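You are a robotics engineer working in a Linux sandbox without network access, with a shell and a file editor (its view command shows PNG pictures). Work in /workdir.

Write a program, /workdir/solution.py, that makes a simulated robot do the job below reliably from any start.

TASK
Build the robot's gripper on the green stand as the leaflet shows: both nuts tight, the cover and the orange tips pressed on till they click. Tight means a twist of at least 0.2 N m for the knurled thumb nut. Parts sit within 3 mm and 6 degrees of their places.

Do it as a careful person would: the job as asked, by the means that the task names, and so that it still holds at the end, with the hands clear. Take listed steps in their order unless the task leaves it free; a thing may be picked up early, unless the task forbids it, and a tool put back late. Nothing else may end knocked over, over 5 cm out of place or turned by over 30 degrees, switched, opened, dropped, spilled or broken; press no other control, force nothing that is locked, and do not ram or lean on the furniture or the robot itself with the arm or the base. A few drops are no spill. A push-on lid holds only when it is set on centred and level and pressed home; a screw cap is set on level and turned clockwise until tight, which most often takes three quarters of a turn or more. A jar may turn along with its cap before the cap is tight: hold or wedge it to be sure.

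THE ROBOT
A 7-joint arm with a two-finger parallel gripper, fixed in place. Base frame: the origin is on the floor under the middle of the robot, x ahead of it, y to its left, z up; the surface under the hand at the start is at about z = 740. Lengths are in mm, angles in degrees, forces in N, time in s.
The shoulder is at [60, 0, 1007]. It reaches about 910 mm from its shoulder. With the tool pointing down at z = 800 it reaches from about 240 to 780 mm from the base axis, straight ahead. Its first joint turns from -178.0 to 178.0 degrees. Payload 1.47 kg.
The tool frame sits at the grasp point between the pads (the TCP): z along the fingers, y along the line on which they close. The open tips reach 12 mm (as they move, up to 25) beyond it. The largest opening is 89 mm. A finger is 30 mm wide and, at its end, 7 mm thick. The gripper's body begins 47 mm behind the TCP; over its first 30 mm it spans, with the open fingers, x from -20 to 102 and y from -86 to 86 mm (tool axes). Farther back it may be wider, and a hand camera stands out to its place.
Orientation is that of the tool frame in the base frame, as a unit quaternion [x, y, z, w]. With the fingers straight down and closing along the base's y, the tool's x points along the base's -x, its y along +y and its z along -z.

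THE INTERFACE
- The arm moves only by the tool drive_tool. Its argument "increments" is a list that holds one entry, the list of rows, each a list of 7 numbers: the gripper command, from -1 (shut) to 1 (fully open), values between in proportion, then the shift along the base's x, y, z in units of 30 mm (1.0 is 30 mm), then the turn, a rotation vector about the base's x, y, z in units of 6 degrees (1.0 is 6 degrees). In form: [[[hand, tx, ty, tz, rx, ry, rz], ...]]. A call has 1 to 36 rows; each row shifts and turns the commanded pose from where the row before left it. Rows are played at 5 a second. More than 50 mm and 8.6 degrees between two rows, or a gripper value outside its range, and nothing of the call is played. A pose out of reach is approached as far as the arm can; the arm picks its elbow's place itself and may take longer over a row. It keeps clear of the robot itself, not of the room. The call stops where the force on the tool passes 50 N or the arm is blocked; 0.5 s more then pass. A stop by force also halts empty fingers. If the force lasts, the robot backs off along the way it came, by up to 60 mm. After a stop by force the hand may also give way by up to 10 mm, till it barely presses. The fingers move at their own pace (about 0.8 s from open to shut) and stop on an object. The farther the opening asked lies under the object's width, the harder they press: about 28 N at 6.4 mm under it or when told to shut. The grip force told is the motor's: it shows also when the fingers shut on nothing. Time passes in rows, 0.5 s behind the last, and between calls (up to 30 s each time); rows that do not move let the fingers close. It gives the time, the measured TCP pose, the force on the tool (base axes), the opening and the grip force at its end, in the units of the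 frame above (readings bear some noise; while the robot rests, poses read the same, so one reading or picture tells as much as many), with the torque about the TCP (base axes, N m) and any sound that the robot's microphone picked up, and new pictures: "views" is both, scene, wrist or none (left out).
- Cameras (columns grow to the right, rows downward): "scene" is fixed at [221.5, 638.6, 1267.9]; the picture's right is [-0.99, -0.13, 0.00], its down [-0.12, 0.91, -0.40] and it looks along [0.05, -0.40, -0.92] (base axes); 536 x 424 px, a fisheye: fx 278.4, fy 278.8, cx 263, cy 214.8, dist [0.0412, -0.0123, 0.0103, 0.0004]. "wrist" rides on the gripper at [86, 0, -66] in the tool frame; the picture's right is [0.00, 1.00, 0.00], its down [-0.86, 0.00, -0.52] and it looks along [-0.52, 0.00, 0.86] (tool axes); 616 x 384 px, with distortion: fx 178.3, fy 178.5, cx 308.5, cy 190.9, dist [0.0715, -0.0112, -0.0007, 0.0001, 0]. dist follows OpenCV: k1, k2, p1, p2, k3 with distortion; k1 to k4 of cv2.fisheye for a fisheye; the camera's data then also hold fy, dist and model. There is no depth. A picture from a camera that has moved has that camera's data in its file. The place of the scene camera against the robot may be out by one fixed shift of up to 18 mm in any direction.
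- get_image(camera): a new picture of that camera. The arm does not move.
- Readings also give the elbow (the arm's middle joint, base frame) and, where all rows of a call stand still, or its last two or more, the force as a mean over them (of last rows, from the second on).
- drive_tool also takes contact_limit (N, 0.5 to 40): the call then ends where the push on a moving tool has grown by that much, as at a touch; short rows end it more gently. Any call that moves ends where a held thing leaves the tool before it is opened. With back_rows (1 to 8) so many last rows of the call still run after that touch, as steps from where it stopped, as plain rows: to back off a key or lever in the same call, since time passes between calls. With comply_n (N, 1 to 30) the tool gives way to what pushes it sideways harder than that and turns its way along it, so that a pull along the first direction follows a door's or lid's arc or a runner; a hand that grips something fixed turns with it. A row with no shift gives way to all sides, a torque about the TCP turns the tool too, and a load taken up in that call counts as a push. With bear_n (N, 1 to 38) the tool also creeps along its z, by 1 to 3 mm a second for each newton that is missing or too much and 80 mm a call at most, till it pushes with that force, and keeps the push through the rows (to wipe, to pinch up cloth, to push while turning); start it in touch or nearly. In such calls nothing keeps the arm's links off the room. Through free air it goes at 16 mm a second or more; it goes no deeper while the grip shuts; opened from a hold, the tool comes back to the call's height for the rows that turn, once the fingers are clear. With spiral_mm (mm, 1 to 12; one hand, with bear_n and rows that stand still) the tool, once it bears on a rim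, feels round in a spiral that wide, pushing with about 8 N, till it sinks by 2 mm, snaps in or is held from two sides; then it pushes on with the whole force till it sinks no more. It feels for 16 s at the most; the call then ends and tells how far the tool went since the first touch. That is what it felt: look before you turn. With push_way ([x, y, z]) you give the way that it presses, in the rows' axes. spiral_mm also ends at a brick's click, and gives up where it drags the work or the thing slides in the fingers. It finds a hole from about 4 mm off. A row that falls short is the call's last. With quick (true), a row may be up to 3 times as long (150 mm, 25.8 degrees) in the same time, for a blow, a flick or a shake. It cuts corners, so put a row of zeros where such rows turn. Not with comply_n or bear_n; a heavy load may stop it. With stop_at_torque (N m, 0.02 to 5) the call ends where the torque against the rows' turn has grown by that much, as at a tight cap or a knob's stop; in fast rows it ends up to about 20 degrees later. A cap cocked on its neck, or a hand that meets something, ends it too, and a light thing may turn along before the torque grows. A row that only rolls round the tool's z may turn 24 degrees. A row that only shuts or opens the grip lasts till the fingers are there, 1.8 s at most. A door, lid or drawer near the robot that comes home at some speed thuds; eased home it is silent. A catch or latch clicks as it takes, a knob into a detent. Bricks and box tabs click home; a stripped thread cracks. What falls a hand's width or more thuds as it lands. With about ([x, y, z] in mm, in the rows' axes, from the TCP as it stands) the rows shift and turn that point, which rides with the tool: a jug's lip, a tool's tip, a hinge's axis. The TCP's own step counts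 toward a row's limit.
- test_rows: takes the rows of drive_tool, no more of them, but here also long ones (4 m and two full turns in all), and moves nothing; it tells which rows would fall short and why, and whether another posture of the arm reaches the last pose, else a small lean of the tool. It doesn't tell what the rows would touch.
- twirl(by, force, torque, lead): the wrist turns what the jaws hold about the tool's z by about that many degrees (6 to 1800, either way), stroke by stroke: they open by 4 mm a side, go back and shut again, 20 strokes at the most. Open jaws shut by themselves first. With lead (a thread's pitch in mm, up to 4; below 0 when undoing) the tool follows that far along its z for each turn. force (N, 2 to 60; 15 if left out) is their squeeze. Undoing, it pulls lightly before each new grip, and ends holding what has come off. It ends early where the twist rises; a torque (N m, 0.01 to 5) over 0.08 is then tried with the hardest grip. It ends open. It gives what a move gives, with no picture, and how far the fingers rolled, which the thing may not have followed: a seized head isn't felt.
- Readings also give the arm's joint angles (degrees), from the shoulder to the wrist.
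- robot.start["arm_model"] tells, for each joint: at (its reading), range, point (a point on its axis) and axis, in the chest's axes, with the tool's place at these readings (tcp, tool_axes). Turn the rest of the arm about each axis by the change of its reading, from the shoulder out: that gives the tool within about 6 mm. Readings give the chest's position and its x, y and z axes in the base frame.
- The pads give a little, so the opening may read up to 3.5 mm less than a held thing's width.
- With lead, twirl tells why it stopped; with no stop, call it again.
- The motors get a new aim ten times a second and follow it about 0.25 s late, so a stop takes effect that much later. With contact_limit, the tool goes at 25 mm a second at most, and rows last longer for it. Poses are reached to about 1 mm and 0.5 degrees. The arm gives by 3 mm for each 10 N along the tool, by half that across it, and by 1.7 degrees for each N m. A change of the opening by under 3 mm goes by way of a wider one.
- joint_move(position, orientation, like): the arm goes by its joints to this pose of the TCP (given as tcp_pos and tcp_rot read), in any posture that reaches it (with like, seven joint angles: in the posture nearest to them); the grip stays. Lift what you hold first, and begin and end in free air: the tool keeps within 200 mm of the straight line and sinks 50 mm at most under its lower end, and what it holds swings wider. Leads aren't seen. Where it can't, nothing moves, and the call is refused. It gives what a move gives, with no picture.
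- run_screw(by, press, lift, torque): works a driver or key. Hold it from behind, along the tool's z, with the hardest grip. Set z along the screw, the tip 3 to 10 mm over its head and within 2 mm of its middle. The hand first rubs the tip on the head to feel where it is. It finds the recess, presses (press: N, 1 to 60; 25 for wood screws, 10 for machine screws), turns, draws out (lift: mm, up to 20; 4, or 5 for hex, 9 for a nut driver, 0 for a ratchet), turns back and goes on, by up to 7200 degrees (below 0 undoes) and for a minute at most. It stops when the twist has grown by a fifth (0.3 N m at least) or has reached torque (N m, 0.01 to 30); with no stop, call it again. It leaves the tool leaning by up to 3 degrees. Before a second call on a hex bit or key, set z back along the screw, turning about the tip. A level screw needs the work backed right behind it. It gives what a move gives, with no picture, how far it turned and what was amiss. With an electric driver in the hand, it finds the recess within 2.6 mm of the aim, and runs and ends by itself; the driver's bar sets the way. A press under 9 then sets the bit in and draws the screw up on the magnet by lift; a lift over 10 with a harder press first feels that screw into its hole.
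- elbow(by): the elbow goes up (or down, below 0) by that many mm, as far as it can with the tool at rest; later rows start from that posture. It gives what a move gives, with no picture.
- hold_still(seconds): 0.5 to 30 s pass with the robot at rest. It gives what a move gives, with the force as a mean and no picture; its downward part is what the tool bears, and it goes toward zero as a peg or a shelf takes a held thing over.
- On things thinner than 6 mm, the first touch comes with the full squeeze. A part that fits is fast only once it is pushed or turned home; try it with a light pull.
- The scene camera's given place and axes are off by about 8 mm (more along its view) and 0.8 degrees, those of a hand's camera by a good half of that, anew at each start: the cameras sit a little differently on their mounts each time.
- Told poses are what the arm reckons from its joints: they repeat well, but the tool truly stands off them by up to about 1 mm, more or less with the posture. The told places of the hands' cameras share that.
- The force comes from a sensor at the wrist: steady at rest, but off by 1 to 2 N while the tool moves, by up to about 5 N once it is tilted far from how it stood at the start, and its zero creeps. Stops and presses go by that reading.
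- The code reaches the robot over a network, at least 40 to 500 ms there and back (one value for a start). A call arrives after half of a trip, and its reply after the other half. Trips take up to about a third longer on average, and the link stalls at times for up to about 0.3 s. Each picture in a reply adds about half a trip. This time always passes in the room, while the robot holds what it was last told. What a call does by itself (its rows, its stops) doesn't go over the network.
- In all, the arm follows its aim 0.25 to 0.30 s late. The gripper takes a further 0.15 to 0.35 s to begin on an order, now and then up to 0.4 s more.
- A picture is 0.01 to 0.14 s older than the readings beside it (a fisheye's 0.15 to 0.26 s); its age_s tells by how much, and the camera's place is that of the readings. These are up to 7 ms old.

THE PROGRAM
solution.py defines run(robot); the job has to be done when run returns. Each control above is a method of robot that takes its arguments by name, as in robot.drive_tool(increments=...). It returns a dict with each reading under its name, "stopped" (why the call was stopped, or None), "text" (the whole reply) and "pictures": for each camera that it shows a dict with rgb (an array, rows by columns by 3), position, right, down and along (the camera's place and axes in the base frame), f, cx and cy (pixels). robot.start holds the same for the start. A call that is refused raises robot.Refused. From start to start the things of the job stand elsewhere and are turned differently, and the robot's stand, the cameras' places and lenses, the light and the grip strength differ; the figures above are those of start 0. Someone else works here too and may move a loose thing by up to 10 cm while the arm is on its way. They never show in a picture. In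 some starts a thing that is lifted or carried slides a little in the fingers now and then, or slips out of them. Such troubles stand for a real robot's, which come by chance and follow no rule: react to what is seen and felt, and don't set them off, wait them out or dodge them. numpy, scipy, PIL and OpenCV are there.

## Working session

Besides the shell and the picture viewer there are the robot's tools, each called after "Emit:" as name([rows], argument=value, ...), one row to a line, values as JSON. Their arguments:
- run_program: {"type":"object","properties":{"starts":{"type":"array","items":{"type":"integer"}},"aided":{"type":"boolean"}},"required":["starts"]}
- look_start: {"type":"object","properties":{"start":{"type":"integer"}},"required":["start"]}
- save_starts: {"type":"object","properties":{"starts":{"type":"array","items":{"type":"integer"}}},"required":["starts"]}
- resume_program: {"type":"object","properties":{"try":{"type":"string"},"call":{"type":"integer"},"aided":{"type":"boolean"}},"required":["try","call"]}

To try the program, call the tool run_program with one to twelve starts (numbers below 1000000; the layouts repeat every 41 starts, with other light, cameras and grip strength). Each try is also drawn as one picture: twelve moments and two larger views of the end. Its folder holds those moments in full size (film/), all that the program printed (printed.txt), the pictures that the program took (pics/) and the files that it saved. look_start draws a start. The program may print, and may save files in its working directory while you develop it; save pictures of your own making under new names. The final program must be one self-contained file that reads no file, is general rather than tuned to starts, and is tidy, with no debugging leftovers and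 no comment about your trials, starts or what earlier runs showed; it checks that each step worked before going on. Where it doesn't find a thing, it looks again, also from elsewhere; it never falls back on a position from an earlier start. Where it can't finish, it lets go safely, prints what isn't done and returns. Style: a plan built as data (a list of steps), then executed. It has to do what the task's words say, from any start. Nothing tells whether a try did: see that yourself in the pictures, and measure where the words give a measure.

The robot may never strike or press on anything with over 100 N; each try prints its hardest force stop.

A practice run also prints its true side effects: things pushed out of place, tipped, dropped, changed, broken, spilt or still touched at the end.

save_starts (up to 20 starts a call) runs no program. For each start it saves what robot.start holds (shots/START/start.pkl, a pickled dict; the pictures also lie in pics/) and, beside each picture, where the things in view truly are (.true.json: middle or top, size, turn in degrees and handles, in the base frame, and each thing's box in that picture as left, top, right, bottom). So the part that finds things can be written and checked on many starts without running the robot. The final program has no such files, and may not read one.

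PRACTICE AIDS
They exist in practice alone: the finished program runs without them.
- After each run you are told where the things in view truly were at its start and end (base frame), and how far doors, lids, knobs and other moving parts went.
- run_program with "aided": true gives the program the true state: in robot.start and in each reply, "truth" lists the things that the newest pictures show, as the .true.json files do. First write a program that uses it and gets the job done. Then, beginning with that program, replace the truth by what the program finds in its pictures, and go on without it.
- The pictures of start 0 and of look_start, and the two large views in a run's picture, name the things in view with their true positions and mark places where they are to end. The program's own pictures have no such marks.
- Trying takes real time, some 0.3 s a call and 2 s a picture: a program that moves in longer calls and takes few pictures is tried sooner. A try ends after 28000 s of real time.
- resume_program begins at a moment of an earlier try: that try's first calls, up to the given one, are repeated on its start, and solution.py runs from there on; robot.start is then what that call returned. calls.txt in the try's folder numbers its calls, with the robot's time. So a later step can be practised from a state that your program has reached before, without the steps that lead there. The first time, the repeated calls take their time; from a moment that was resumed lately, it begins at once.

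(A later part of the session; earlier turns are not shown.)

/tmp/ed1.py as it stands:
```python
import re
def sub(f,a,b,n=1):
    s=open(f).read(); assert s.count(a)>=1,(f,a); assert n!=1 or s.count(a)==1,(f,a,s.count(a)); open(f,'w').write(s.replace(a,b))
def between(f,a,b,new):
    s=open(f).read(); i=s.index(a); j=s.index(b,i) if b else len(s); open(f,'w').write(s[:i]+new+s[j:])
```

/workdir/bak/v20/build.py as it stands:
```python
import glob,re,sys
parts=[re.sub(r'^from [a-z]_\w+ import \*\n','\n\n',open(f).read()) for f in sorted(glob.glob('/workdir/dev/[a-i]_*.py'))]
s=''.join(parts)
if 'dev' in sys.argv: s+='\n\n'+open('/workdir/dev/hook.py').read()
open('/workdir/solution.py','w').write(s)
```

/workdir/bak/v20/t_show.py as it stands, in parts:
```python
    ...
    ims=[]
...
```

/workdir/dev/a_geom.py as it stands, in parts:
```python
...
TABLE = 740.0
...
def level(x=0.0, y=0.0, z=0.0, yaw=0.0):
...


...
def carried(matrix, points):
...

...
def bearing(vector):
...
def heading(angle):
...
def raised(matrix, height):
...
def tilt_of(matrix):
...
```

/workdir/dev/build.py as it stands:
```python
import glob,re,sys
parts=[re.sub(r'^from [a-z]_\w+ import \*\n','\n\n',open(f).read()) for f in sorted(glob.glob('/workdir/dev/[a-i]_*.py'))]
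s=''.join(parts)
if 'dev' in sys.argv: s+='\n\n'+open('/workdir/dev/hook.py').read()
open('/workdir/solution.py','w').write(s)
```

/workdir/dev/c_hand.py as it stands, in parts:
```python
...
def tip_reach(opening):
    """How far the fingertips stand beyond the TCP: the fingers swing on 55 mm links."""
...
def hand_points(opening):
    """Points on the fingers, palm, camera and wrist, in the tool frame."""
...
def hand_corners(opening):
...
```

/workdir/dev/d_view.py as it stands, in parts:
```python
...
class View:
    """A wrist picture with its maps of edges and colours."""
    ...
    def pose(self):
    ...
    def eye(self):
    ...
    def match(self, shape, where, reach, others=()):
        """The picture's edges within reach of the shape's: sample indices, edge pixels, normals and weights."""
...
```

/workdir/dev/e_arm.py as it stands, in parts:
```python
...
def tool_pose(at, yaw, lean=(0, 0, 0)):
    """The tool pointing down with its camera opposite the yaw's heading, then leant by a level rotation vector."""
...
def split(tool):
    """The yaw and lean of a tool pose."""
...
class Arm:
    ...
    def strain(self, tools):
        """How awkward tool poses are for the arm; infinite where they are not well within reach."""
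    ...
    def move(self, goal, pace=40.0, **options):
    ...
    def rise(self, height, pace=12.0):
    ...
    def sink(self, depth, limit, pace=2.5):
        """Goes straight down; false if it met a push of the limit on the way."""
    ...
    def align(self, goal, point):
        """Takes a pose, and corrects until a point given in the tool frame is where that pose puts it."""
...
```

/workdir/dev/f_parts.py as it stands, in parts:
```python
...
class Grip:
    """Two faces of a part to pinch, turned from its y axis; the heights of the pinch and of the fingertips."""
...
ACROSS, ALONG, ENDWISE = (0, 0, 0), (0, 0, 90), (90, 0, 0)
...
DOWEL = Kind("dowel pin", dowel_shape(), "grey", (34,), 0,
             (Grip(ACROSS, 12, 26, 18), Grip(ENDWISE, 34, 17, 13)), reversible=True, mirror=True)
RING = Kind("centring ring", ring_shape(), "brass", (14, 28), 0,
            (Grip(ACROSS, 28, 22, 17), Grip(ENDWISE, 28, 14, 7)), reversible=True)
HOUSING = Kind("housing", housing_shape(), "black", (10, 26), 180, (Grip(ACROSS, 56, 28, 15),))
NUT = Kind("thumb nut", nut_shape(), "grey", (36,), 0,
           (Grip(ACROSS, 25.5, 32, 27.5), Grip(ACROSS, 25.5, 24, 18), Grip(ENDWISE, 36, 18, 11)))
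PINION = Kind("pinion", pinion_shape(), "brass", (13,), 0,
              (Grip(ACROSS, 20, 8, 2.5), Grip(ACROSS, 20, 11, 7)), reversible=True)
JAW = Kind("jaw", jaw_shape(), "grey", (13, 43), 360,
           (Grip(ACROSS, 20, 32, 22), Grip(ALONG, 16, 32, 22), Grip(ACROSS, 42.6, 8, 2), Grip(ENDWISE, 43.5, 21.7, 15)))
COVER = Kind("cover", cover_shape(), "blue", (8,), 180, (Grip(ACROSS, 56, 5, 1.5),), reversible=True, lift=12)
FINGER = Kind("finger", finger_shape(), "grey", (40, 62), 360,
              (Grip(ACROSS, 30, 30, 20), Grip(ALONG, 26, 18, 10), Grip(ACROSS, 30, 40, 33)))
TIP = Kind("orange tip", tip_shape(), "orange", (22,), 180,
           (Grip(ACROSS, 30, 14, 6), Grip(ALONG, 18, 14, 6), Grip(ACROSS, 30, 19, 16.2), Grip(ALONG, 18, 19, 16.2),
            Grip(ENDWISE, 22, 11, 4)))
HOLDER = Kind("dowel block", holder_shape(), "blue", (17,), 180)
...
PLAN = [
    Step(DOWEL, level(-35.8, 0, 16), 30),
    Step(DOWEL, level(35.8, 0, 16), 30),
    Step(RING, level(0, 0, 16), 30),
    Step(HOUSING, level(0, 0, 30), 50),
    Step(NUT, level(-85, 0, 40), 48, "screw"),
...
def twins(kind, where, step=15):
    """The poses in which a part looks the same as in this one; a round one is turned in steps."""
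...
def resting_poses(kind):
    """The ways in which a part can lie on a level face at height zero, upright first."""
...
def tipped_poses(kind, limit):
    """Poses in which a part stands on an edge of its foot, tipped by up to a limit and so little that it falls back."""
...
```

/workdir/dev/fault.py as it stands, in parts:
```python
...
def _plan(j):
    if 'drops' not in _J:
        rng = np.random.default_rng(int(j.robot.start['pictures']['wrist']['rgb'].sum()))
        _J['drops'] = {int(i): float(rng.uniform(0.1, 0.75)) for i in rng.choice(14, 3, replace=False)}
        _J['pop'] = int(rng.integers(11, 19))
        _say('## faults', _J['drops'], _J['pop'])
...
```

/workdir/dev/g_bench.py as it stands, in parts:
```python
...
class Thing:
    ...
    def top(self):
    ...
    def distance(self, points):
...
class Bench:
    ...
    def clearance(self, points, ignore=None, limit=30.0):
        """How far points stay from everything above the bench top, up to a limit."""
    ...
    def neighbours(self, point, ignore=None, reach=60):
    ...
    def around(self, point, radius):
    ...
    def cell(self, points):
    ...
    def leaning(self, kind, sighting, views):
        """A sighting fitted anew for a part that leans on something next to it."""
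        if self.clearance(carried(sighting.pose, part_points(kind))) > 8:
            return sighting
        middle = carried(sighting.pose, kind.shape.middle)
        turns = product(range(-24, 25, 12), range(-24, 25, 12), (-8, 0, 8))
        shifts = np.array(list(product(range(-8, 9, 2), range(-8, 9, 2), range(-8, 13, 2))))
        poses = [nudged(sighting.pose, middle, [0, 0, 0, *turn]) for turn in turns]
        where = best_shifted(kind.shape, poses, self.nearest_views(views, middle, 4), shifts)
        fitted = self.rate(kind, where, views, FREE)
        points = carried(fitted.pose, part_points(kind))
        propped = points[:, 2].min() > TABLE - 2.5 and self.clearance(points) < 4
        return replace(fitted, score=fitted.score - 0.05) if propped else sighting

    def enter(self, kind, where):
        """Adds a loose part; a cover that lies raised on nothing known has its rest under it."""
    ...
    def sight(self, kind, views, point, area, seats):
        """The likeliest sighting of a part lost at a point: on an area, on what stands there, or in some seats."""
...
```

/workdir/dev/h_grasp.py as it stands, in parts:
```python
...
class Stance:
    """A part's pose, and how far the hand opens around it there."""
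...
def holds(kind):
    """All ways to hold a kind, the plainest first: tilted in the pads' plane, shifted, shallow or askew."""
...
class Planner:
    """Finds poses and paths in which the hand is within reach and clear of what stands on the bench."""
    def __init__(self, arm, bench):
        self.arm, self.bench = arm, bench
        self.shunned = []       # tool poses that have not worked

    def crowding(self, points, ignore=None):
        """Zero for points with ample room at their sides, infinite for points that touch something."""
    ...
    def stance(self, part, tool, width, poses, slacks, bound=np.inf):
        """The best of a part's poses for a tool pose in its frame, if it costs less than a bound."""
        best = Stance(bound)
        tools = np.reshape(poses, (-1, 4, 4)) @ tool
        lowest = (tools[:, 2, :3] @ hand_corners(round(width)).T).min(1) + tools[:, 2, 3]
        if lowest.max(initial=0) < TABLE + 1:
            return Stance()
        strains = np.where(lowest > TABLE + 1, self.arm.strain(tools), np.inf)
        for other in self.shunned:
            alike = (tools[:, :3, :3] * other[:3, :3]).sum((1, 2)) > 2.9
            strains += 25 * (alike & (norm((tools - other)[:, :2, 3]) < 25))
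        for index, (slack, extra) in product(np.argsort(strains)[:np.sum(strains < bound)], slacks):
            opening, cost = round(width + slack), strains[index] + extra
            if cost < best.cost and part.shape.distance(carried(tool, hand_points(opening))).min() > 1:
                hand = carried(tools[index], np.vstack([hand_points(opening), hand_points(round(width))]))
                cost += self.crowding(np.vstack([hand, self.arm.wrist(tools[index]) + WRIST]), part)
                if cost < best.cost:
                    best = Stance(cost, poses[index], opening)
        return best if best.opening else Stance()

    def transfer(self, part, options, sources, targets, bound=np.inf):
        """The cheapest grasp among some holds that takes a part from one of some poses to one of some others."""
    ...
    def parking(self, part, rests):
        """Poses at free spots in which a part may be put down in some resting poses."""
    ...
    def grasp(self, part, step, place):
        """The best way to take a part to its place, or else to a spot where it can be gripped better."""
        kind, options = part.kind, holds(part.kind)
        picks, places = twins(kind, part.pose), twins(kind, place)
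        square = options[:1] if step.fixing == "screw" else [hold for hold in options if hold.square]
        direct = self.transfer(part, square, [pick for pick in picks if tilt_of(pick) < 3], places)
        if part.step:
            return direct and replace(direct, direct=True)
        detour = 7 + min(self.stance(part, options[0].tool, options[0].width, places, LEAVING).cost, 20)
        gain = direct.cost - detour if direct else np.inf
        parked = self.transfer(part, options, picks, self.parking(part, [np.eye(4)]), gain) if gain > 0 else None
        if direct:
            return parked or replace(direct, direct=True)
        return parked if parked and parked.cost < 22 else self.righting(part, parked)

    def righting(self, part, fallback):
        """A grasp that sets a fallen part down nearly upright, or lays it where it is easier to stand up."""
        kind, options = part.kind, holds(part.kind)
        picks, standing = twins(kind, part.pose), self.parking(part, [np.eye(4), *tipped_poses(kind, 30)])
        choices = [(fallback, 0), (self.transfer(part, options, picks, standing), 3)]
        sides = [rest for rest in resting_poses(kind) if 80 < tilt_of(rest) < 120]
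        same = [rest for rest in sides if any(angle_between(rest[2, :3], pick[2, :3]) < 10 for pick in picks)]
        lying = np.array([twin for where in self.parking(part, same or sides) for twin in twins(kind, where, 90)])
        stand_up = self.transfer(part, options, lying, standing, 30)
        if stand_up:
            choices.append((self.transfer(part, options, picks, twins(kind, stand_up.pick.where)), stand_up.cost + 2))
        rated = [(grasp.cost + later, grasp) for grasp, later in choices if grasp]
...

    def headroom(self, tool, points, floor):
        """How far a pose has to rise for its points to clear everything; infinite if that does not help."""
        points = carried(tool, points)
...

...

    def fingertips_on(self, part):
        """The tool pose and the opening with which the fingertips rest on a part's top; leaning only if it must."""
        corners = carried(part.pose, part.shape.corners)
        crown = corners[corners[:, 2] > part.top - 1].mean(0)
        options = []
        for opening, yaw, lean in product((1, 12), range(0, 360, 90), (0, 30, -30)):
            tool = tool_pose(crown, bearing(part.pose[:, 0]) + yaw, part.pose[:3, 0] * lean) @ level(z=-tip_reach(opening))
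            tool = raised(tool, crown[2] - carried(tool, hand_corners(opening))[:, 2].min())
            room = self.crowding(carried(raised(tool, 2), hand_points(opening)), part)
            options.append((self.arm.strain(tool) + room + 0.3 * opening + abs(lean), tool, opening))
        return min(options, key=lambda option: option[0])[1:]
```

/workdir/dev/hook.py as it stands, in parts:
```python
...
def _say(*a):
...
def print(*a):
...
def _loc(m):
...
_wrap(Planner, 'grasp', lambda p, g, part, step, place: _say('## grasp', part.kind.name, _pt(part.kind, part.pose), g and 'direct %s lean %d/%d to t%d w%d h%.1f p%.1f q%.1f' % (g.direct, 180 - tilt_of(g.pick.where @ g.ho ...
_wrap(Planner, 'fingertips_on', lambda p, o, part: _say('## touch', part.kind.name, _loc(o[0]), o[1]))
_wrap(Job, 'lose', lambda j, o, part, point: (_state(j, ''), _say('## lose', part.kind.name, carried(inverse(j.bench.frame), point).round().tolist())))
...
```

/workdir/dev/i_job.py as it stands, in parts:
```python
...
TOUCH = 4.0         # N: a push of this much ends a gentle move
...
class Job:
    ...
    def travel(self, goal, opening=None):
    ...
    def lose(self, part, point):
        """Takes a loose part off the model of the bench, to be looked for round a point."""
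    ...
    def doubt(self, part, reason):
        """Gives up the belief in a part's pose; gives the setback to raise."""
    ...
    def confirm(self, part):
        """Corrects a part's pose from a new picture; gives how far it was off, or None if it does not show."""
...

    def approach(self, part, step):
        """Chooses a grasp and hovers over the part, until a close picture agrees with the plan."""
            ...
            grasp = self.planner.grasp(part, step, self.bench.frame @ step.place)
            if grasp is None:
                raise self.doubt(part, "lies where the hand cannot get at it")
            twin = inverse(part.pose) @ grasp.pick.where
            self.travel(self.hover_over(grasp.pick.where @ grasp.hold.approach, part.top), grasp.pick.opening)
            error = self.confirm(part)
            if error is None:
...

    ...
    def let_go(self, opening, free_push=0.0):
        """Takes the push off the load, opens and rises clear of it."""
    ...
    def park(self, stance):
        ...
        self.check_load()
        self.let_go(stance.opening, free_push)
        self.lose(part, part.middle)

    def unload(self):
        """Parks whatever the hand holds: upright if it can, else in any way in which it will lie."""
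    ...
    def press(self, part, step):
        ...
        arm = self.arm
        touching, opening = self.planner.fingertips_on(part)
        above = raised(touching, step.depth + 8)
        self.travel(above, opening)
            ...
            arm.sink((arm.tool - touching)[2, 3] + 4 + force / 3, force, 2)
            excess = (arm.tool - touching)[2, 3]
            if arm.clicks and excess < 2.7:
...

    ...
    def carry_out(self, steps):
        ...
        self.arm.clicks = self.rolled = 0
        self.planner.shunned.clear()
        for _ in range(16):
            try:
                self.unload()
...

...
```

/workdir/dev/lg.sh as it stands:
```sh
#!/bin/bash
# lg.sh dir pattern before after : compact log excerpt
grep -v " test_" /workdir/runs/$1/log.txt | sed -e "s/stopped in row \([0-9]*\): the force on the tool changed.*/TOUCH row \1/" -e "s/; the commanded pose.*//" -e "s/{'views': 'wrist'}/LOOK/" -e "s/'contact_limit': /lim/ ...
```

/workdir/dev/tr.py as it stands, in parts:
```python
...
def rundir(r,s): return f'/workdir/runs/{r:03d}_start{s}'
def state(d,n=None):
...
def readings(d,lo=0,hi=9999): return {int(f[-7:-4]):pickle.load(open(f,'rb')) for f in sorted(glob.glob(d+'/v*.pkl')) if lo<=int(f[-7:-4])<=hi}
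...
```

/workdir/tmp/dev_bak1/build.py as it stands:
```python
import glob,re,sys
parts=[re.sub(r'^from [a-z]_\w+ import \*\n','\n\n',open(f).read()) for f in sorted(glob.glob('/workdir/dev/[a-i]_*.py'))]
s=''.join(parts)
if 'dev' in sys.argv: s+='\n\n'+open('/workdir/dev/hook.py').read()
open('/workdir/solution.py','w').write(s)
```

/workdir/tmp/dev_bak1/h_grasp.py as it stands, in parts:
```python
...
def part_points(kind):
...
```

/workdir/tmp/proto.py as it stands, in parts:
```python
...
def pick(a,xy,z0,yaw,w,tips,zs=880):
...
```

```bash
cd /workdir/dev; grep -n "passed\|50 N\|force on the tool [a-z]* [0-9]" ../runs/021_start143/log.txt | head -3 | cut -c1-200; grep -n "stopped" ../runs/021_start143/log.txt | grep -v "as much as was asked\|held thing\|torque\|sank\|twist" | cut -c1-250 | head; W=150 ./lg.sh 021_start141 "hand orange" 0 26 9 | tail -42
```

```text
648:540 1303.3 drive 8 {'contact_limit': 30} [-0.2, 1.1, 103.4] y89.7 t0.2 F [-1.2, -0.2, 3.0] w 0.0 j-6,2,17 stopped in row 8: the force on the tool passed its limit at 50 N (the readings are from af
648:540 1303.3 drive 8 {'contact_limit': 30} [-0.2, 1.1, 103.4] y89.7 t0.2 F [-1.2, -0.2, 3.0] w 0.0 j-6,2,17 stopped in row 8: the force on the tool passed its limit at 50 N (the readings are from after the stop); the commanded pose is now the measu
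813 1738.0 15  [-29.3, 0.1, 197.0] y90.0 t0.1 F [0.1, -0.3, -0.9] w 0.0 j0,0,20 
815 1743.0 17 {lim20} [-30.4, 1.1, 175.2] y90.1 t0.1 F [-4.2, -2.0, 13.6] w 0.0 j0,0,20 
816 1744.5 4  [-30.1, -0.5, 190.3] y90.1 t0.1 F [0.3, -0.1, -0.8] w 0.0 j0,0,20 
818 1746.3 5  [-30.4, 0.8, 220.9] y90.1 t0.2 F [0.5, -0.6, -1.2] w 50.5 j0,0,20 
819 1747.4 2 LOOK [-30.3, 0.7, 220.7] y90.1 t0.1 F [0.3, -0.4, -1.3] w 50.5 j0,0,20 
## relocate orange tip 0.62 [0.3, 0.0, 0.0] TRUTH d[-0.8, 1.3, 0.6] yaw-1.0 tilt0
## placed orange tip TRUTH d[-1.8, 1.6, 0.6] yaw0.0 tilt0
821 1750.0 5  [0.5, -45.3, 196.5] y89.8 t0.1 F [0.3, -0.5, -1.0] w 8.1 j0,0,19 
822 1751.1 2 LOOK [0.3, -45.3, 196.6] y89.8 t0.1 F [0.0, -0.4, -1.0] w 8.1 j0,0,19 
## drift orange tip left -0.6 TRUE -1.0 score 0.60
## drift finger right -0.1 TRUE -0.0 score 0.62
## grasp orange tip [292.8, -84.1, 11.0] y89 t0 direct True lean 0/0 to t0 w30 h3.0 p0.1 q0.3
824 1756.2 15  [293.1, -83.8, 96.3] y88.7 t0.3 F [0.3, -0.1, -0.6] w 44.1 j-14,3,-17 
825 1757.3 2 LOOK [292.8, -83.7, 96.5] y88.7 t0.1 F [0.3, 0.0, -0.9] w 44.1 j-14,3,-17 
## relocate orange tip 0.7 [-0.1, 0.1, 0.0] TRUTH d[-0.4, 0.9, 0.0] yaw-0.4 tilt0
828 1762.1 11 {lim4.0} [292.4, -84.4, 42.7] y90.6 t0.1 F [0.5, -0.4, -1.0] w 44.1 j-13,6,-21 
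829 1763.2 2 LOOK [292.2, -84.4, 42.7] y90.6 t0.1 F [0.6, -0.3, -1.1] w 44.1 j-13,6,-21 
--
## hand orange tip TRUTH d[-1.0, -0.0, -0.3] yaw0.2 tilt1 tool x [-1.0, 0.0, 0.0]
## gap 28.7 [0.6, -0.3]
842 1781.2 13 {lim4.0} [29.8, -0.2, 175.3] y179.9 t0.3 F [1.1, 0.1, -1.8] w 29.9 j5,-1,-73 TOUCH row 13
## gap 5.1 [0.1, -0.0]
843 1784.2 12 {'bear_n': 15} [28.9, 1.1, 170.1] y179.7 t0.2 F [-3.6, -0.8, 14.9] w 29.9 j5,-2,-73 heard: snap
## gap -0.1 [-0.7, 1.2]
844 1785.2 1  [29.0, 1.0, 170.2] y179.7 t0.0 F [-2.1, -0.6, 7.3] w 29.9 j5,-2,-73 
845 1786.9 1  [29.1, 0.9, 170.2] y179.7 t0.2 F [0.0, -0.3, -1.4] w 40.0 j6,-2,-73 
846 1788.2 3  [30.1, 0.0, 180.2] y179.9 t0.2 F [0.1, -0.3, -1.0] w 40.0 j6,-2,-73 
## touch orange tip [30.0, 0.0, 175.7] y90.0 t0.0 1
849 1793.8 15  [30.2, 0.4, 198.0] y90.4 t0.3 F [0.0, -0.4, -0.9] w 0.0 j-3,1,13 
850 1797.9 17 {lim20} [29.2, 0.5, 175.3] y90.5 t0.2 F [-5.0, -0.5, 13.7] w 0.0 j-3,1,13 
851 1799.4 4  [29.8, -0.6, 190.2] y90.4 t0.3 F [0.5, -0.2, -1.3] w 0.0 j-3,1,13 
853 1801.2 5  [30.5, 0.3, 221.1] y89.8 t0.3 F [0.4, 0.0, -1.0] w 50.5 j-3,0,14 
854 1802.3 2 LOOK [30.4, 0.2, 220.9] y89.8 t0.2 F [0.4, 0.0, -1.3] w 50.5 j-3,0,14 
## relocate orange tip 0.64 [0.1, 0.1, 0.0] TRUTH d[-1.2, 1.5, -0.4] yaw1.2 tilt0
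## placed orange tip TRUTH d[-1.8, 1.6, -0.4] yaw0.0 tilt0
856 1804.9 5  [-0.2, -45.2, 196.1] y89.9 t0.1 F [0.1, -0.3, -0.9] w 7.5 j-1,0,19 
857 1806.0 2 LOOK [-0.3, -45.3, 196.1] y89.8 t0.1 F [0.3, -0.4, -1.0] w 7.5 j-1,0,19 
## drift orange tip left -0.4 TRUE -1.0 score 0.60
## drift orange tip right -0.5 TRUE -1.0 score 0.61
## The gripper is built.
859 1808.5 7  [-0.2, -119.9, 260.2] y112.9 t0.1 F [0.1, -0.2, -0.8] w 7.5 j0,0,0 
cpu 141.879545794
```

```bash
cd /workdir/dev; W=150 ./lg.sh 021_start141 "hand orange" 0 9 9 | grep -A9 "hand orange" | grep "heard\|hand\|gap" | tail -9; cat > /tmp/e22.py <<'E'
exec(open('/tmp/ed1.py').read())
sub('h_grasp.py','''        strains = np.where(lowest > TABLE + 1, self.arm.strain(tools), np.inf)
''','''        level_jaws = np.abs(tools[:, 2, 1]) < 0.55       # else one finger would be underneath the part
        strains = np.where((lowest > TABLE + 1) & level_jaws, self.arm.strain(tools), np.inf)
''')
sub('h_grasp.py','''        self.shunned = []       # tool poses that have not worked
''','''        self.shunned = []       # tool poses that have not worked
        self.worn = Counter()   # how often a part has been put down again from a grip of each width
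''')
sub('h_grasp.py','''        gain = direct.cost - detour if direct else np.inf
''','''        gain = direct.cost - detour if direct else np.inf
        options = [replace(hold, cost=hold.cost + 4 * max(self.worn[hold.width] - 1, 0)) for hold in options]
''')
sub('h_grasp.py','self.righting(part, parked)','self.righting(part, options, parked)')
sub('h_grasp.py','def righting(self, part, fallback):','def righting(self, part, options, fallback):')
sub('h_grasp.py','''        kind, options = part.kind, holds(part.kind)
        picks, standing''','''        kind = part.kind
        picks, standing''')
between('h_grasp.py','    def fingertips_on',None,'''    def fingertips_on(self, part):
        """The tool pose and the opening with which the fingertips rest on a part's top, upright if possible; or None."""
        corners = carried(part.pose, part.shape.corners)
        crown, along = corners[corners[:, 2] > part.top - 1].mean(0), bearing(part.pose[:, 0])
        for angle in (0, 30, 45):
            options = []
            for opening, yaw, side in product((1, 12), range(0, 360, 90), range(0, 360 if angle else 1, 45)):
                tool = tool_pose(crown, along + yaw, heading(along + side) * angle) @ level(z=-tip_reach(opening))
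                tool = raised(tool, crown[2] - carried(tool, hand_corners(opening))[:, 2].min())
                room = self.crowding(carried(raised(tool, 2), hand_points(opening)), part)
                options.append((self.arm.strain(tool) + room + 0.3 * opening, tool, opening))
            cost, tool, opening = min(options, key=lambda option: option[0])
            if np.isfinite(cost):
                return tool, opening
        return None

    def way_out(self, part):
        """The shift that draws a part, and the hand on it, away from its neighbours and into easy reach."""
        bench = self.bench
        points = np.vstack([carried(part.pose, part_points(part.kind)), carried(self.arm.tool, hand_points(1))])

        def merit(shift):
            room = sum(bench.clearance(points + shift * share, part, 25) for share in (0.3, 0.6, 1))
            remote = max(abs(self.arm.distance(part.middle + shift) - 480) - 130, 0)
            return room - remote + 100 * bench.top[bench.cell(part.middle + 2 * shift)]

        return max(45 * heading(np.arange(0, 360, 30)), key=merit)
''')
sub('g_bench.py','''        propped = points[:, 2].min() > TABLE - 2.5 and self.clearance(points) < 4
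''','''        lowest = points[points[:, 2].argmin()]
        footing = min([lowest[2] - TABLE] + [thing.distance(points).min() for thing in self.neighbours(lowest)])
        propped = lowest[2] > TABLE - 2.5 and footing < 4 and self.clearance(points) < 4
''')
sub('i_job.py','''            if grasp is None:
                raise self.doubt(part, "lies where the hand cannot get at it")
''','''            if grasp is None:
                if not part.step:
                    self.drag_clear(part)
                raise self.doubt(part, "lay where the hand could not grip it")
''')
sub('i_job.py','''    def approach(self, part, step):''','''    def poise(self, part, height):
        """Brings the fingertips to a height over a part's top; gives the tool pose in which they would touch it."""
        found = self.planner.fingertips_on(part)
        if not found:
            raise self.doubt(part, "is where the fingertips cannot get at it")
        touching, opening = found
        self.travel(raised(touching, height), opening)
        self.arm.align(raised(touching, height), np.zeros(3))
        return touching

    def drag_clear(self, part):
        """Draws a part into the open with the fingertips, if it is seen and felt where it should be."""
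        arm = self.arm
        touching = self.poise(part, 25)
        error = self.confirm(part)
        if error is not None and error < 6:
            if not arm.sink(31, TOUCH - 1, 1.5) and abs((arm.tool - touching)[2, 3]) < 5:
                arm.move(level(*self.planner.way_out(part)) @ arm.tool, 3, bear_n=6, push_way=[0, 0, -1])
            arm.rise(30, 8)

    def approach(self, part, step):''')
between('i_job.py','''        touching, opening = self.planner.fingertips_on(part)
        above''','''            excess =''','''        touching, self.checks_due = self.poise(part, step.depth + 8), 5
        for force, pace in ((20, 2), (28, 1)) if step.fixing == "click" else ((10, 2),):
            arm.sink((arm.tool - touching)[2, 3] + 4 + force / 3, force, pace)
''')
sub('i_job.py','''        self.let_go(stance.opening, free_push)
        self.lose(part, part.middle)
''','''        self.let_go(stance.opening, free_push)
        self.planner.worn[self.width] += 1
        self.lose(part, part.middle)
''')
sub('i_job.py','''        self.planner.shunned.clear()
''','''        self.planner.shunned.clear()
        self.planner.worn.clear()
''')
sub('hook.py',"_loc(o[0]), o[1]))","*(o and (_loc(o[0]), o[1]) or ('NONE',))))\n_wrap(Planner, 'way_out', lambda p, o, part: _say('## drag', part.kind.name, (p.bench.frame[:3, :3].T @ o).round().tolist()))")
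E
python /tmp/e22.py; cat t_lie.py | head -30
```

```text
## gap 28.3 [-0.2, -0.2]
## gap 5.7 [-0.1, 0.2]
807 1729.0 12 {'bear_n': 15} [-30.0, 1.3, 170.5] y-179.8 t0.2 F [-5.1, -2.4, 14.5] w 29.9 j10,-4,-66 heard: snap
## gap 0.1 [-0.5, 1.4]
## hand orange tip TRUTH d[-1.0, -0.0, -0.3] yaw0.2 tilt1 tool x [-1.0, 0.0, 0.0]
## gap 28.7 [0.6, -0.3]
## gap 5.1 [0.1, -0.0]
843 1784.2 12 {'bear_n': 15} [28.9, 1.1, 170.1] y179.7 t0.2 F [-3.6, -0.8, 14.9] w 29.9 j5,-2,-73 heard: snap
## gap -0.1 [-0.7, 1.2]
from t_plan import *
from collections import Counter
def trial(s,index,ri,rng,verbose=True):
    arm,b,pl=world(s); step=PLAN[index]; k=step.kind; rest=resting_poses(k)[ri]
    for st in PLAN[:index]:
        ts=[t for t in b.parts(st.kind) if t.loose]
        if ts: ts[0].pose=b.frame@st.place; ts[0].loose=False
    ps=[p for p in b.parts(k) if p.loose]
    if not ps: return None
    part=ps[0]; c=part.middle[:2].copy()
    for i in range(400):
        part.pose=level(*c+rng.normal(0,15+i/10,2),TABLE,rng.uniform(0,360))@rest
        pts=carried(part.pose,part_points(k))
        if b.clearance(pts,part)>0.3 and b.top[b.cell(pts)].all(): break
    o=[]; t0=time.time(); cl=b.clearance(pts,part)
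    for it in range(5):
        g=pl.grasp(part,step,b.frame@step.place)
        if g is None: o.append('NONE'); break
        o.append('%s w%d h%.0f lean%d/%d'%('DIRECT' if g.direct else 'to%d'%tilt_of(g.put.where),g.hold.width,g.hold.cost,180-tilt_of(g.pick.where@g.hold.approach),180-tilt_of(g.put.where@g.hold.tool)))
        if g.direct: break
        w=g.put.where; part.pose=level(*w[:2,3],TABLE,bearing(w[:,0])) if tilt_of(w)<40 else w
    ok=bool(g and g.direct)
    if verbose or not ok: print(s,k.name,ri,'cl%.0f r%.0f'%(cl,arm.distance(np.array([*c,0]))),' > '.join(o[:3]),'%.0fs'%(time.time()-t0),flush=True)
    return ok,len(o),time.time()-t0
if __name__=='__main__':
    rng=np.random.default_rng(0); C={}
    for case in sys.argv[2:]:
        index,ri=map(int,case.split(':')); res=[trial(s,index,ri,rng,False) for s in range(0,40,int(sys.argv[1]))]; res=[r for r in res if r]
        print('==',PLAN[index].kind.name,ri,sum(r[0] for r in res),'of',len(res),Counter(r[1] for r in res if r[0]),'max %.0fs'%max(r[2] for r in res),flush=True)
```

```bash
cd /workdir/dev; cat > t_rec.py <<'E'
from t_show import *
import re
class A(Arm):
    def __init__(s,r): s.reading=r; s.shoulder=np.array([60,0,1007.]); s.order=20
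def last(d,n): 
    R=readings(d,0,n); return R[max(R)]
def put(b,kind,mid,yaw,tilt):
    rest=min(resting_poses(kind),key=lambda r:abs(tilt_of(r)-tilt))
    w=level(yaw=yaw-bearing(rest[:,0]))@rest; w[:3,3]+=np.array(mid)-carried(w,kind.shape.middle); p=Thing(kind.shape,b.frame@w,kind); b.things.append(p); return p
def chain(pl,b,part,step):
    for it in range(5):
        t=time.time(); g=pl.grasp(part,step,b.frame@step.place)
        if g is None:
            f=pl.fingertips_on(part); print(' NONE; tips',f and (round(180-tilt_of(f[0])),f[1]),end=' ')
            if not f: break
            pl.arm.reading=dict(pl.arm.reading,tcp_pos=f[0][:3,3],tcp_rot=Rotation.from_matrix(f[0][:3,:3]).as_quat()); w=pl.way_out(part); print('way',(b.frame[:3,:3].T@w).round()); part.pose=level(*w)@part.pose; continue
        print(' %s w%.1f h%.0f lean%d/%d %.0fs'%('DIRECT' if g.direct else 'to%d'%tilt_of(g.put.where),g.hold.width,g.hold.cost,180-tilt_of(g.pick.where@g.hold.approach),180-tilt_of(g.put.where@g.hold.tool),time.time()-t))
        if g.direct: break
        w=g.put.where; part.pose=level(*w[:2,3],TABLE,bearing(w[:,0])) if tilt_of(w)<40 else w
def at(d,pat,k=0):
    L=open(d+'/log.txt').read().split('\n'); i=[i for i,l in enumerate(L) if pat in l][k]
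    return max(int(l.split()[0]) for l in L[:i] if re.match(r'\d+ ',l))
if __name__=='__main__':
  for mid,yaw,tilt in (((-158.2,-100.1,10.6),-121,145),((-95.7,-165.7,7.9),-10,111),((-39.1,-142.7,7.9),-71,111),((-38.5,-199.1,7.9),-136,111)):
    d=rundir(21,132); n=at(d,'sight jaw 0.58'); b,cam,z=state(d,n); pl=Planner(A(last(d,n)),b); print('jaw',mid); chain(pl,b,put(b,JAW,mid,yaw,tilt),PLAN[7])
  d=rundir(21,140); n=at(d,'sight dowel pin 0.46'); b,cam,z=state(d,n); pl=Planner(A(last(d,n)),b); print('dowel'); chain(pl,b,put(b,DOWEL,(-356.9,166,5.7),-145,90),PLAN[1])
  d=rundir(21,139); n=at(d,'sight cover 0.71'); n0=at(d,'FORCED DROP cover'); b,cam,z=state(d,n); V=[View(q,cam) for q in readings(d,n0,n).values()]
  p=carried(b.frame,np.array([149,-33,190.])); o=b.sight(COVER,V,p,b.around(p,170),[]); print('cover',o.score,tilt_of(o.pose)); b.enter(COVER,o.pose); pl=Planner(A(last(d,n)),b); chain(pl,b,b.things[-1],PLAN[9])
  for s in (133,135,141,142):
    d=rundir(21,s); b,cam,z=state(d,9999); pl=Planner(A(last(d,9999)),b); allt=list(b.things); o=[]
    for i,st in enumerate(PLAN):
        b.things=[t for t in allt if not t.step and not(t.kind and t.kind.grips)]+[Thing(q.kind.shape,b.frame@q.place,q.kind,q) for q in PLAN[:i+1]]
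        f=pl.fingertips_on(b.things[-1]); o.append(f and (round(180-tilt_of(f[0])),f[1]))
    f=pl.fingertips_on([t for t in b.things if t.kind is COVER][0]); print(s,o,f and (round(180-tilt_of(f[0])),f[1]))
E
OMP_NUM_THREADS=1 python t_rec.py; grep -A22 "FAKE POP" ../runs/021_start137/log.txt | grep -v test_ | cut -c1-140 | head -16; grep -c "FAKE POP" ../runs/021_*/log.txt | grep -v ":0"
```

```text
jaw (-158.2, -100.1, 10.6)
 NONE; tips (0, 1) way [-43. -12.   0.]
 NONE; tips (0, 1) way [12. 43.  0.]
 NONE; tips (0, 1) way [-32.  32.   0.]
 NONE; tips (0, 1) way [-43. -12.   0.]
 NONE; tips (0, 1) way [-32. -32.   0.]
jaw (-95.7, -165.7, 7.9)
 to29 w42.6 h24 lean36/59 6s
 DIRECT w20.0 h0 lean0/0 0s
jaw (-39.1, -142.7, 7.9)
 to111 w43.5 h10 lean25/25 8s
 to29 w42.6 h24 lean36/59 6s
 DIRECT w20.0 h0 lean0/0 0s
jaw (-38.5, -199.1, 7.9)
 to29 w42.6 h24 lean36/59 6s
 DIRECT w20.0 h0 lean0/0 0s
dowel
 NONE; tips (30, 1) way [ 32. -32.   0.]
 to90 w34.0 h4 lean2/1 4s
 to0 w12.0 h12 lean23/65 2s
 DIRECT w12.0 h0 lean0/0 0s
cover 0.7226718318263813 20.475484234341263
 NONE; tips (30, 1) way [ 43. -12.   0.]
 to0 w56.0 h8 lean10/0 0s
 DIRECT w56.0 h0 lean0/0 0s
133 [(0, 1), (0, 1), (0, 1), (0, 1), (0, 1), (0, 1), (0, 12), (0, 1), (0, 1), (0, 1), (0, 1), (0, 1), (0, 1), (0, 1)] (30, 1)
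135 [(0, 1), (0, 1), (0, 1), (0, 1), (0, 1), (0, 1), (0, 12), (0, 1), (0, 1), (0, 1), (0, 1), (0, 1), (0, 1), (0, 1)] (30, 1)
141 [(0, 1), (0, 1), (0, 1), (0, 1), (0, 1), (0, 1), (0, 12), (0, 1), (0, 1), (0, 1), (0, 1), (0, 1), (0, 1), (0, 1)] (30, 1)
142 [(0, 1), (0, 1), (0, 1), (0, 1), (0, 1), (0, 1), (0, 12), (0, 1), (0, 1), (0, 1), (0, 1), (0, 1), (0, 1), (0, 1)] (30, 1)
## FAKE POP
## touch cover [-0.0, -12.1, 102.8] y-180.0 t30.0 1
1076 2398.1 drive 23  [-1.1, -12.8, 140.2] y179.7 t30.1 F [0.5, -0.2, -1.0] w 0.0 j-24,-7,-75 
1077 2398.9 drive 1  [0.0, -12.0, 139.9] y179.7 t30.1 F [0.7, -0.1, -0.6] w 0.0 j-24,-6,-75 
1078 2404.4 drive 24 {'contact_limit': 20} [0.4, -11.8, 101.5] y179.5 t30.5 F [-5.3, -8.2, 15.7] w 0.0 j-19,-3,-77 
1079 2406.5 drive 7 {'contact_limit': 30} [0.6, -12.1, 101.4] y179.5 t31.2 F [-13.0, -18.1, 37.8] w 0.0 j-19,-3,-77 
1080 2408.0 drive 4  [-0.1, -11.7, 104.0] y179.7 t30.1 F [0.6, -0.4, -0.7] w 0.0 j-19,-3,-77 
1081 2410.3 drive 8  [0.2, -11.8, 198.0] y179.8 t30.1 F [0.1, -0.3, -1.0] w 0.0 j-23,-12,-72 
1083 2412.7 drive 8  [0.1, -12.2, 148.3] y179.7 t29.9 F [0.6, -0.5, -0.8] w 49.6 j-22,-11,-71 
1084 2413.8 drive 2 {'views': 'wrist'} [0.0, -12.3, 148.4] y179.6 t30.0 F [0.3, -0.4, -0.6] w 49.6 j-22,-11,-71 
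## relocate cover 0.6 [0.8, 0.9, 0.0] TRUTH d[-0.3, -0.1, 0.0] yaw-0.5 tilt0
## placed cover TRUTH d[-0.3, 1.1, 0.0] yaw0.0 tilt0
1085 2415.6 drive 5  [-0.2, -12.3, 197.6] y179.7 t29.9 F [0.7, -0.3, -0.9] w 49.6 j-21,-13,-71 
1087 2421.4 drive 20  [-0.5, -45.2, 188.6] y90.0 t0.2 F [0.3, 0.0, -0.4] w 9.2 j-29,5,3 
1088 2422.5 drive 2 {'views': 'wrist'} [-0.7, -45.2, 188.6] y90.1 t0.2 F [0.4, 0.3, -0.4] w 9.2 j-29,5,3 
## drift finger left 0.7 TRUE 2.1 score 0.69
../runs/021_start135/log.txt:1
../runs/021_start136/log.txt:1
../runs/021_start137/log.txt:1
../runs/021_start142/log.txt:1
```

```bash
cd /workdir/dev; cat > /tmp/e23.py <<'E'
exec(open('/tmp/ed1.py').read())
between('h_grasp.py','        best = Stance(bound)','        for other in self.shunned','''        best, poses = Stance(bound), np.reshape(poses, (-1, 4, 4))
        tools = poses @ tool
        lowest = (tools[:, 2, :3] @ hand_corners(round(width)).T).min(1) + tools[:, 2, 3]
        underneath = (poses[:, 2, 2] > 0.7) & (np.abs(tools[:, 2, 1]) > 0.55)       # a finger would topple the part
        if lowest.max(initial=0) < TABLE + 1:
            return Stance()
        strains = np.where((lowest > TABLE + 1) & ~underneath, self.arm.strain(tools), np.inf)
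''')
E
python /tmp/e23.py; OMP_NUM_THREADS=1 python t_rec.py | head -16; python -c "
from i_job import *
for k in (JAW,FINGER,TIP,NUT,HOUSING,COVER,RING,DOWEL,PINION): print(k.name,[(round(tilt_of(r)),(-r[2,:3]).round(2).tolist()) for r in resting_poses(k)])"; sed -n 1,14p t_plan.py
```

```text
jaw (-158.2, -100.1, 10.6)
 to111 w42.6 h15 lean9/47 15s
 to29 w42.6 h24 lean36/59 9s
 DIRECT w20.0 h0 lean0/0 0s
jaw (-95.7, -165.7, 7.9)
 to29 w42.6 h24 lean36/59 9s
 DIRECT w20.0 h0 lean0/0 0s
jaw (-39.1, -142.7, 7.9)
 to111 w43.5 h10 lean25/25 11s
 to29 w42.6 h24 lean36/59 9s
 DIRECT w20.0 h0 lean0/0 0s
jaw (-38.5, -199.1, 7.9)
 to29 w42.6 h24 lean36/59 9s
 DIRECT w20.0 h0 lean0/0 0s
dowel
 NONE; tips (30, 1) way [ 32. -32.   0.]
jaw [(0, [-0.0, -0.0, -1.0]), (111, [0.6, 0.72, 0.36]), (98, [-0.99, -0.0, 0.14]), (111, [0.0, -0.93, 0.36]), (145, [0.57, -0.0, 0.82]), (180, [0.0, -0.0, 1.0]), (111, [0.0, 0.93, 0.36])]
finger [(0, [-0.0, -0.0, -1.0]), (90, [-1.0, -0.0, -0.0]), (90, [0.0, -1.0, -0.0]), (113, [-0.92, -0.0, 0.4]), (90, [1.0, -0.0, -0.0]), (90, [0.0, 1.0, -0.0])]
orange tip [(0, [-0.0, -0.0, -1.0]), (90, [0.0, -1.0, -0.0]), (90, [-1.0, -0.0, -0.0]), (180, [0.0, -0.0, 1.0])]
thumb nut [(0, [-0.0, -0.0, -1.0]), (90, [1.0, -0.0, -0.0]), (180, [0.0, -0.0, 1.0])]
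housing [(0, [-0.0, -0.0, -1.0]), (166, [0.0, 0.24, 0.97]), (90, [0.0, 1.0, -0.0])]
cover [(0, [-0.0, -0.0, -1.0]), (90, [0.0, -1.0, -0.0]), (90, [-1.0, -0.0, -0.0])]
centring ring [(0, [-0.0, -0.0, -1.0]), (90, [1.0, -0.0, -0.0])]
dowel pin [(0, [-0.0, -0.0, -1.0]), (90, [1.0, -0.0, -0.0])]
pinion [(0, [-0.0, -0.0, -1.0]), (90, [1.0, -0.0, -0.0])]
from tt import *
from h_grasp import *
NAMES={'centring ring':RING,'dowel pin':DOWEL,'housing':HOUSING,'pinion':PINION,'jaw':JAW,'gripper finger':FINGER,'gripper cover':COVER,'thumb nut':NUT,'grip tip':TIP,'dowel block':HOLDER}
def world(s):
    S,T=layout(s); d=pickle.load(open(f'../shots/{s}/start.pkl','rb'))
    class R: start=d
    arm=Arm(R); b=Bench(S); lf=level(-28,72,0,10) if s==27 else level(0,146)
    for t in T:
        if 'leaflet' in t['name']: lf=inverse(S)@level(*t['centre'][:2],740,t['yaw'])@level(0,-96.5)
        for k,kind in NAMES.items():
            if k in t['name']:
                b.things.append(Thing(kind.shape,level(*t['centre'][:2],t['foot_top_z'][0],t['yaw'])@level(-19*(kind is JAW)),kind,True))
                if kind is COVER: b.things.append(Thing(COVER_REST,raised(b.things[-1].pose,-12)))
    for p in ((450,-30),(500,70),(550,-30)): b.things.append(Thing(CHUCK.shape,S@level(*p),CHUCK))
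```

```bash
cd /workdir/dev; cat > /tmp/e24.py <<'E'
exec(open('/tmp/ed1.py').read())
between('h_grasp.py','    def righting','    def headroom','''    def righting(self, part, options, best):
        """The best grasp so far, or a better one that sets a fallen part down nearly upright or lays it handier."""
        kind = part.kind
        picks, standing = twins(kind, part.pose), self.parking(part, [np.eye(4), *tipped_poses(kind, 30)])
        total = best.cost if best else np.inf
        tipped = self.transfer(part, options, picks, standing, total - 3)
        if tipped:
            best, total = tipped, tipped.cost + 3
        sides = [[twin for where in self.parking(part, [rest]) for twin in twins(kind, where, 90)]
                 for rest in resting_poses(kind) if 80 < tilt_of(rest) < 120]
        for lying in sides:
            second = self.transfer(part, options, lying, standing, min(total - 4, 30))
            first = second and self.transfer(part, options, picks, twins(kind, second.pick.where), total - second.cost)
            if first:
                best, total = first, first.cost + second.cost
        return best or self.transfer(part, options, picks, sum(sides, []))

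''')
sub('t_plan.py',',kind,True))',',kind))')
sub('t_lie.py',"if t.loose]","if not t.step]")
sub('t_lie.py',"ts[0].loose=False","ts[0].step=st")
sub('t_lie.py',"if p.loose]","if not p.step]")
E
python /tmp/e24.py; OMP_NUM_THREADS=1 python t_rec.py | head -22; (OMP_NUM_THREADS=1 timeout 500 python t_lie.py 7 7:1 7:2 7:3 7:4 7:5 > /tmp/l1.txt &  OMP_NUM_THREADS=1 timeout 500 python t_lie.py 7 10:1 10:3 10:2 0:1 4:1 12:3 6:1 > /tmp/l2.txt; wait); cat /tmp/l1.txt /tmp/l2.txt | cut -c1-170
```

```text
jaw (-158.2, -100.1, 10.6)
 to111 w42.6 h15 lean9/47 27s
 to111 w16.0 h14 lean36/0 17s
 to29 w16.0 h4 lean11/70 4s
 DIRECT w20.0 h0 lean0/0 0s
jaw (-95.7, -165.7, 7.9)
 to111 w16.0 h14 lean36/0 17s
 to29 w16.0 h4 lean11/70 4s
 DIRECT w20.0 h0 lean0/0 0s
jaw (-39.1, -142.7, 7.9)
 to111 w16.0 h14 lean36/0 20s
 to29 w16.0 h4 lean11/70 4s
 DIRECT w20.0 h0 lean0/0 0s
jaw (-38.5, -199.1, 7.9)
 to111 w16.0 h14 lean36/0 17s
 to29 w16.0 h4 lean11/70 4s
 DIRECT w20.0 h0 lean0/0 0s
dowel
 NONE; tips (30, 1) way [ 32. -32.   0.]
 to90 w34.0 h4 lean2/1 5s
 to0 w12.0 h12 lean23/65 2s
 DIRECT w12.0 h0 lean0/0 0s
Still running in the background as job /tmp/bash_jobs.1000/3c4671f7c681 (pid 8117).
```

```bash
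cat /tmp/l1.txt /tmp/l2.txt | cut -c1-170
```

```text
== jaw 1 6 of 6 Counter({3: 5, 2: 1}) max 32s
21 jaw 2 cl11 r694 NONE 17s
== jaw 2 5 of 6 Counter({2: 5}) max 17s
== jaw 3 6 of 6 Counter({3: 3, 2: 3}) max 29s
21 jaw 4 cl30 r694 NONE 15s
== jaw 4 5 of 6 Counter({2: 4, 4: 1}) max 40s
21 jaw 5 cl16 r694 NONE 19s
== jaw 5 5 of 6 Counter({3: 5}) max 35s
== finger 1 6 of 6 Counter({2: 6}) max 1s
== finger 3 6 of 6 Counter({3: 3, 2: 3}) max 7s
== finger 2 6 of 6 Counter({2: 6}) max 3s
28 dowel pin 1 cl1 r569 NONE 17s
== dowel pin 1 3 of 4 Counter({2: 2, 3: 1}) max 17s
35 thumb nut 1 cl1 r570 NONE 51s
== thumb nut 1 5 of 6 Counter({2: 4, 3: 1}) max 51s
7 orange tip 3 cl27 r501 NONE 1s
14 orange tip 3 cl30 r719 NONE 1s
21 orange tip 3 cl4 r701 NONE 3s
28 orange tip 3 cl30 r569 NONE 3s
35 orange tip 3 cl21 r601 NONE 2s
== orange tip 3 1 of 6 Counter({3: 1}) max 3s
7 pinion 1 cl1 r632 NONE 49s
== pinion 1 5 of 6 Counter({2: 4, 3: 1}) max 49s
```

```bash
cd /workdir/dev; python - <<'E'
exec(open('/tmp/ed1.py').read())
sub('f_parts.py','''            Grip(ENDWISE, 22, 11, 4)))''','''            Grip(ENDWISE, 22, 11, 4), Grip(ALONG, 18, 6, 2)))''')
E
(OMP_NUM_THREADS=1 timeout 540 python t_lie.py 7 12:3 12:1 12:2 4:2 2:1 10:4 > /tmp/l1.txt &  OMP_NUM_THREADS=1 timeout 540 python t_lie.py 7 3:1 3:2 9:1 9:2 10:5 > /tmp/l2.txt; wait); cat /tmp/l1.txt /tmp/l2.txt | cut -c1-170
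```

```text
14 orange tip 3 cl30 r719 NONE 2s
== orange tip 3 5 of 6 Counter({3: 3, 4: 2}) max 16s
== orange tip 1 6 of 6 Counter({2: 5, 3: 1}) max 12s
== orange tip 2 6 of 6 Counter({3: 3, 2: 2, 4: 1}) max 14s
35 thumb nut 2 cl9 r570 NONE 22s
== thumb nut 2 5 of 6 Counter({3: 5}) max 22s
== centring ring 1 6 of 6 Counter({2: 6}) max 5s
14 finger 4 cl5 r476 NONE 41s
== finger 4 5 of 6 Counter({2: 3, 3: 2}) max 41s
0 housing 1 cl30 r488 NONE 1s
7 housing 1 cl28 r529 NONE 1s
14 housing 1 cl12 r521 NONE 1s
21 housing 1 cl30 r609 NONE 1s
28 housing 1 cl22 r399 NONE 1s
35 housing 1 cl23 r420 NONE 1s
== housing 1 0 of 6 Counter() max 1s
0 housing 2 cl30 r488 NONE 0s
7 housing 2 cl30 r529 NONE 0s
14 housing 2 cl30 r521 NONE 0s
21 housing 2 cl30 r609 NONE 0s
28 housing 2 cl11 r399 NONE 0s
35 housing 2 cl22 r420 NONE 0s
== housing 2 0 of 6 Counter() max 0s
0 cover 1 cl11 r512 NONE 1s
7 cover 1 cl6 r598 NONE 1s
14 cover 1 cl20 r533 NONE 1s
21 cover 1 cl16 r513 NONE 1s
28 cover 1 cl7 r430 NONE 1s
35 cover 1 cl28 r491 NONE 1s
== cover 1 0 of 6 Counter() max 1s
== cover 2 6 of 6 Counter({2: 6}) max 5s
14 finger 5 cl7 r476 NONE 28s
== finger 5 5 of 6 Counter({2: 4, 3: 1}) max 28s
```

```bash
cd /workdir/dev; sed -i 's/rng.uniform(0.1, 0.75)) for i in rng.choice(14, 3, replace=False)/rng.uniform(0.2, 0.6)) for i in rng.choice([0, 1, 6, 7, 8, 9, 10, 11, 12, 13], 3, replace=False)/' fault.py; python build.py dev; cat fault.py >> ../solution.py; cd ..; python -c "import solution"; rm -f log.txt
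```

```text
(no output)
```

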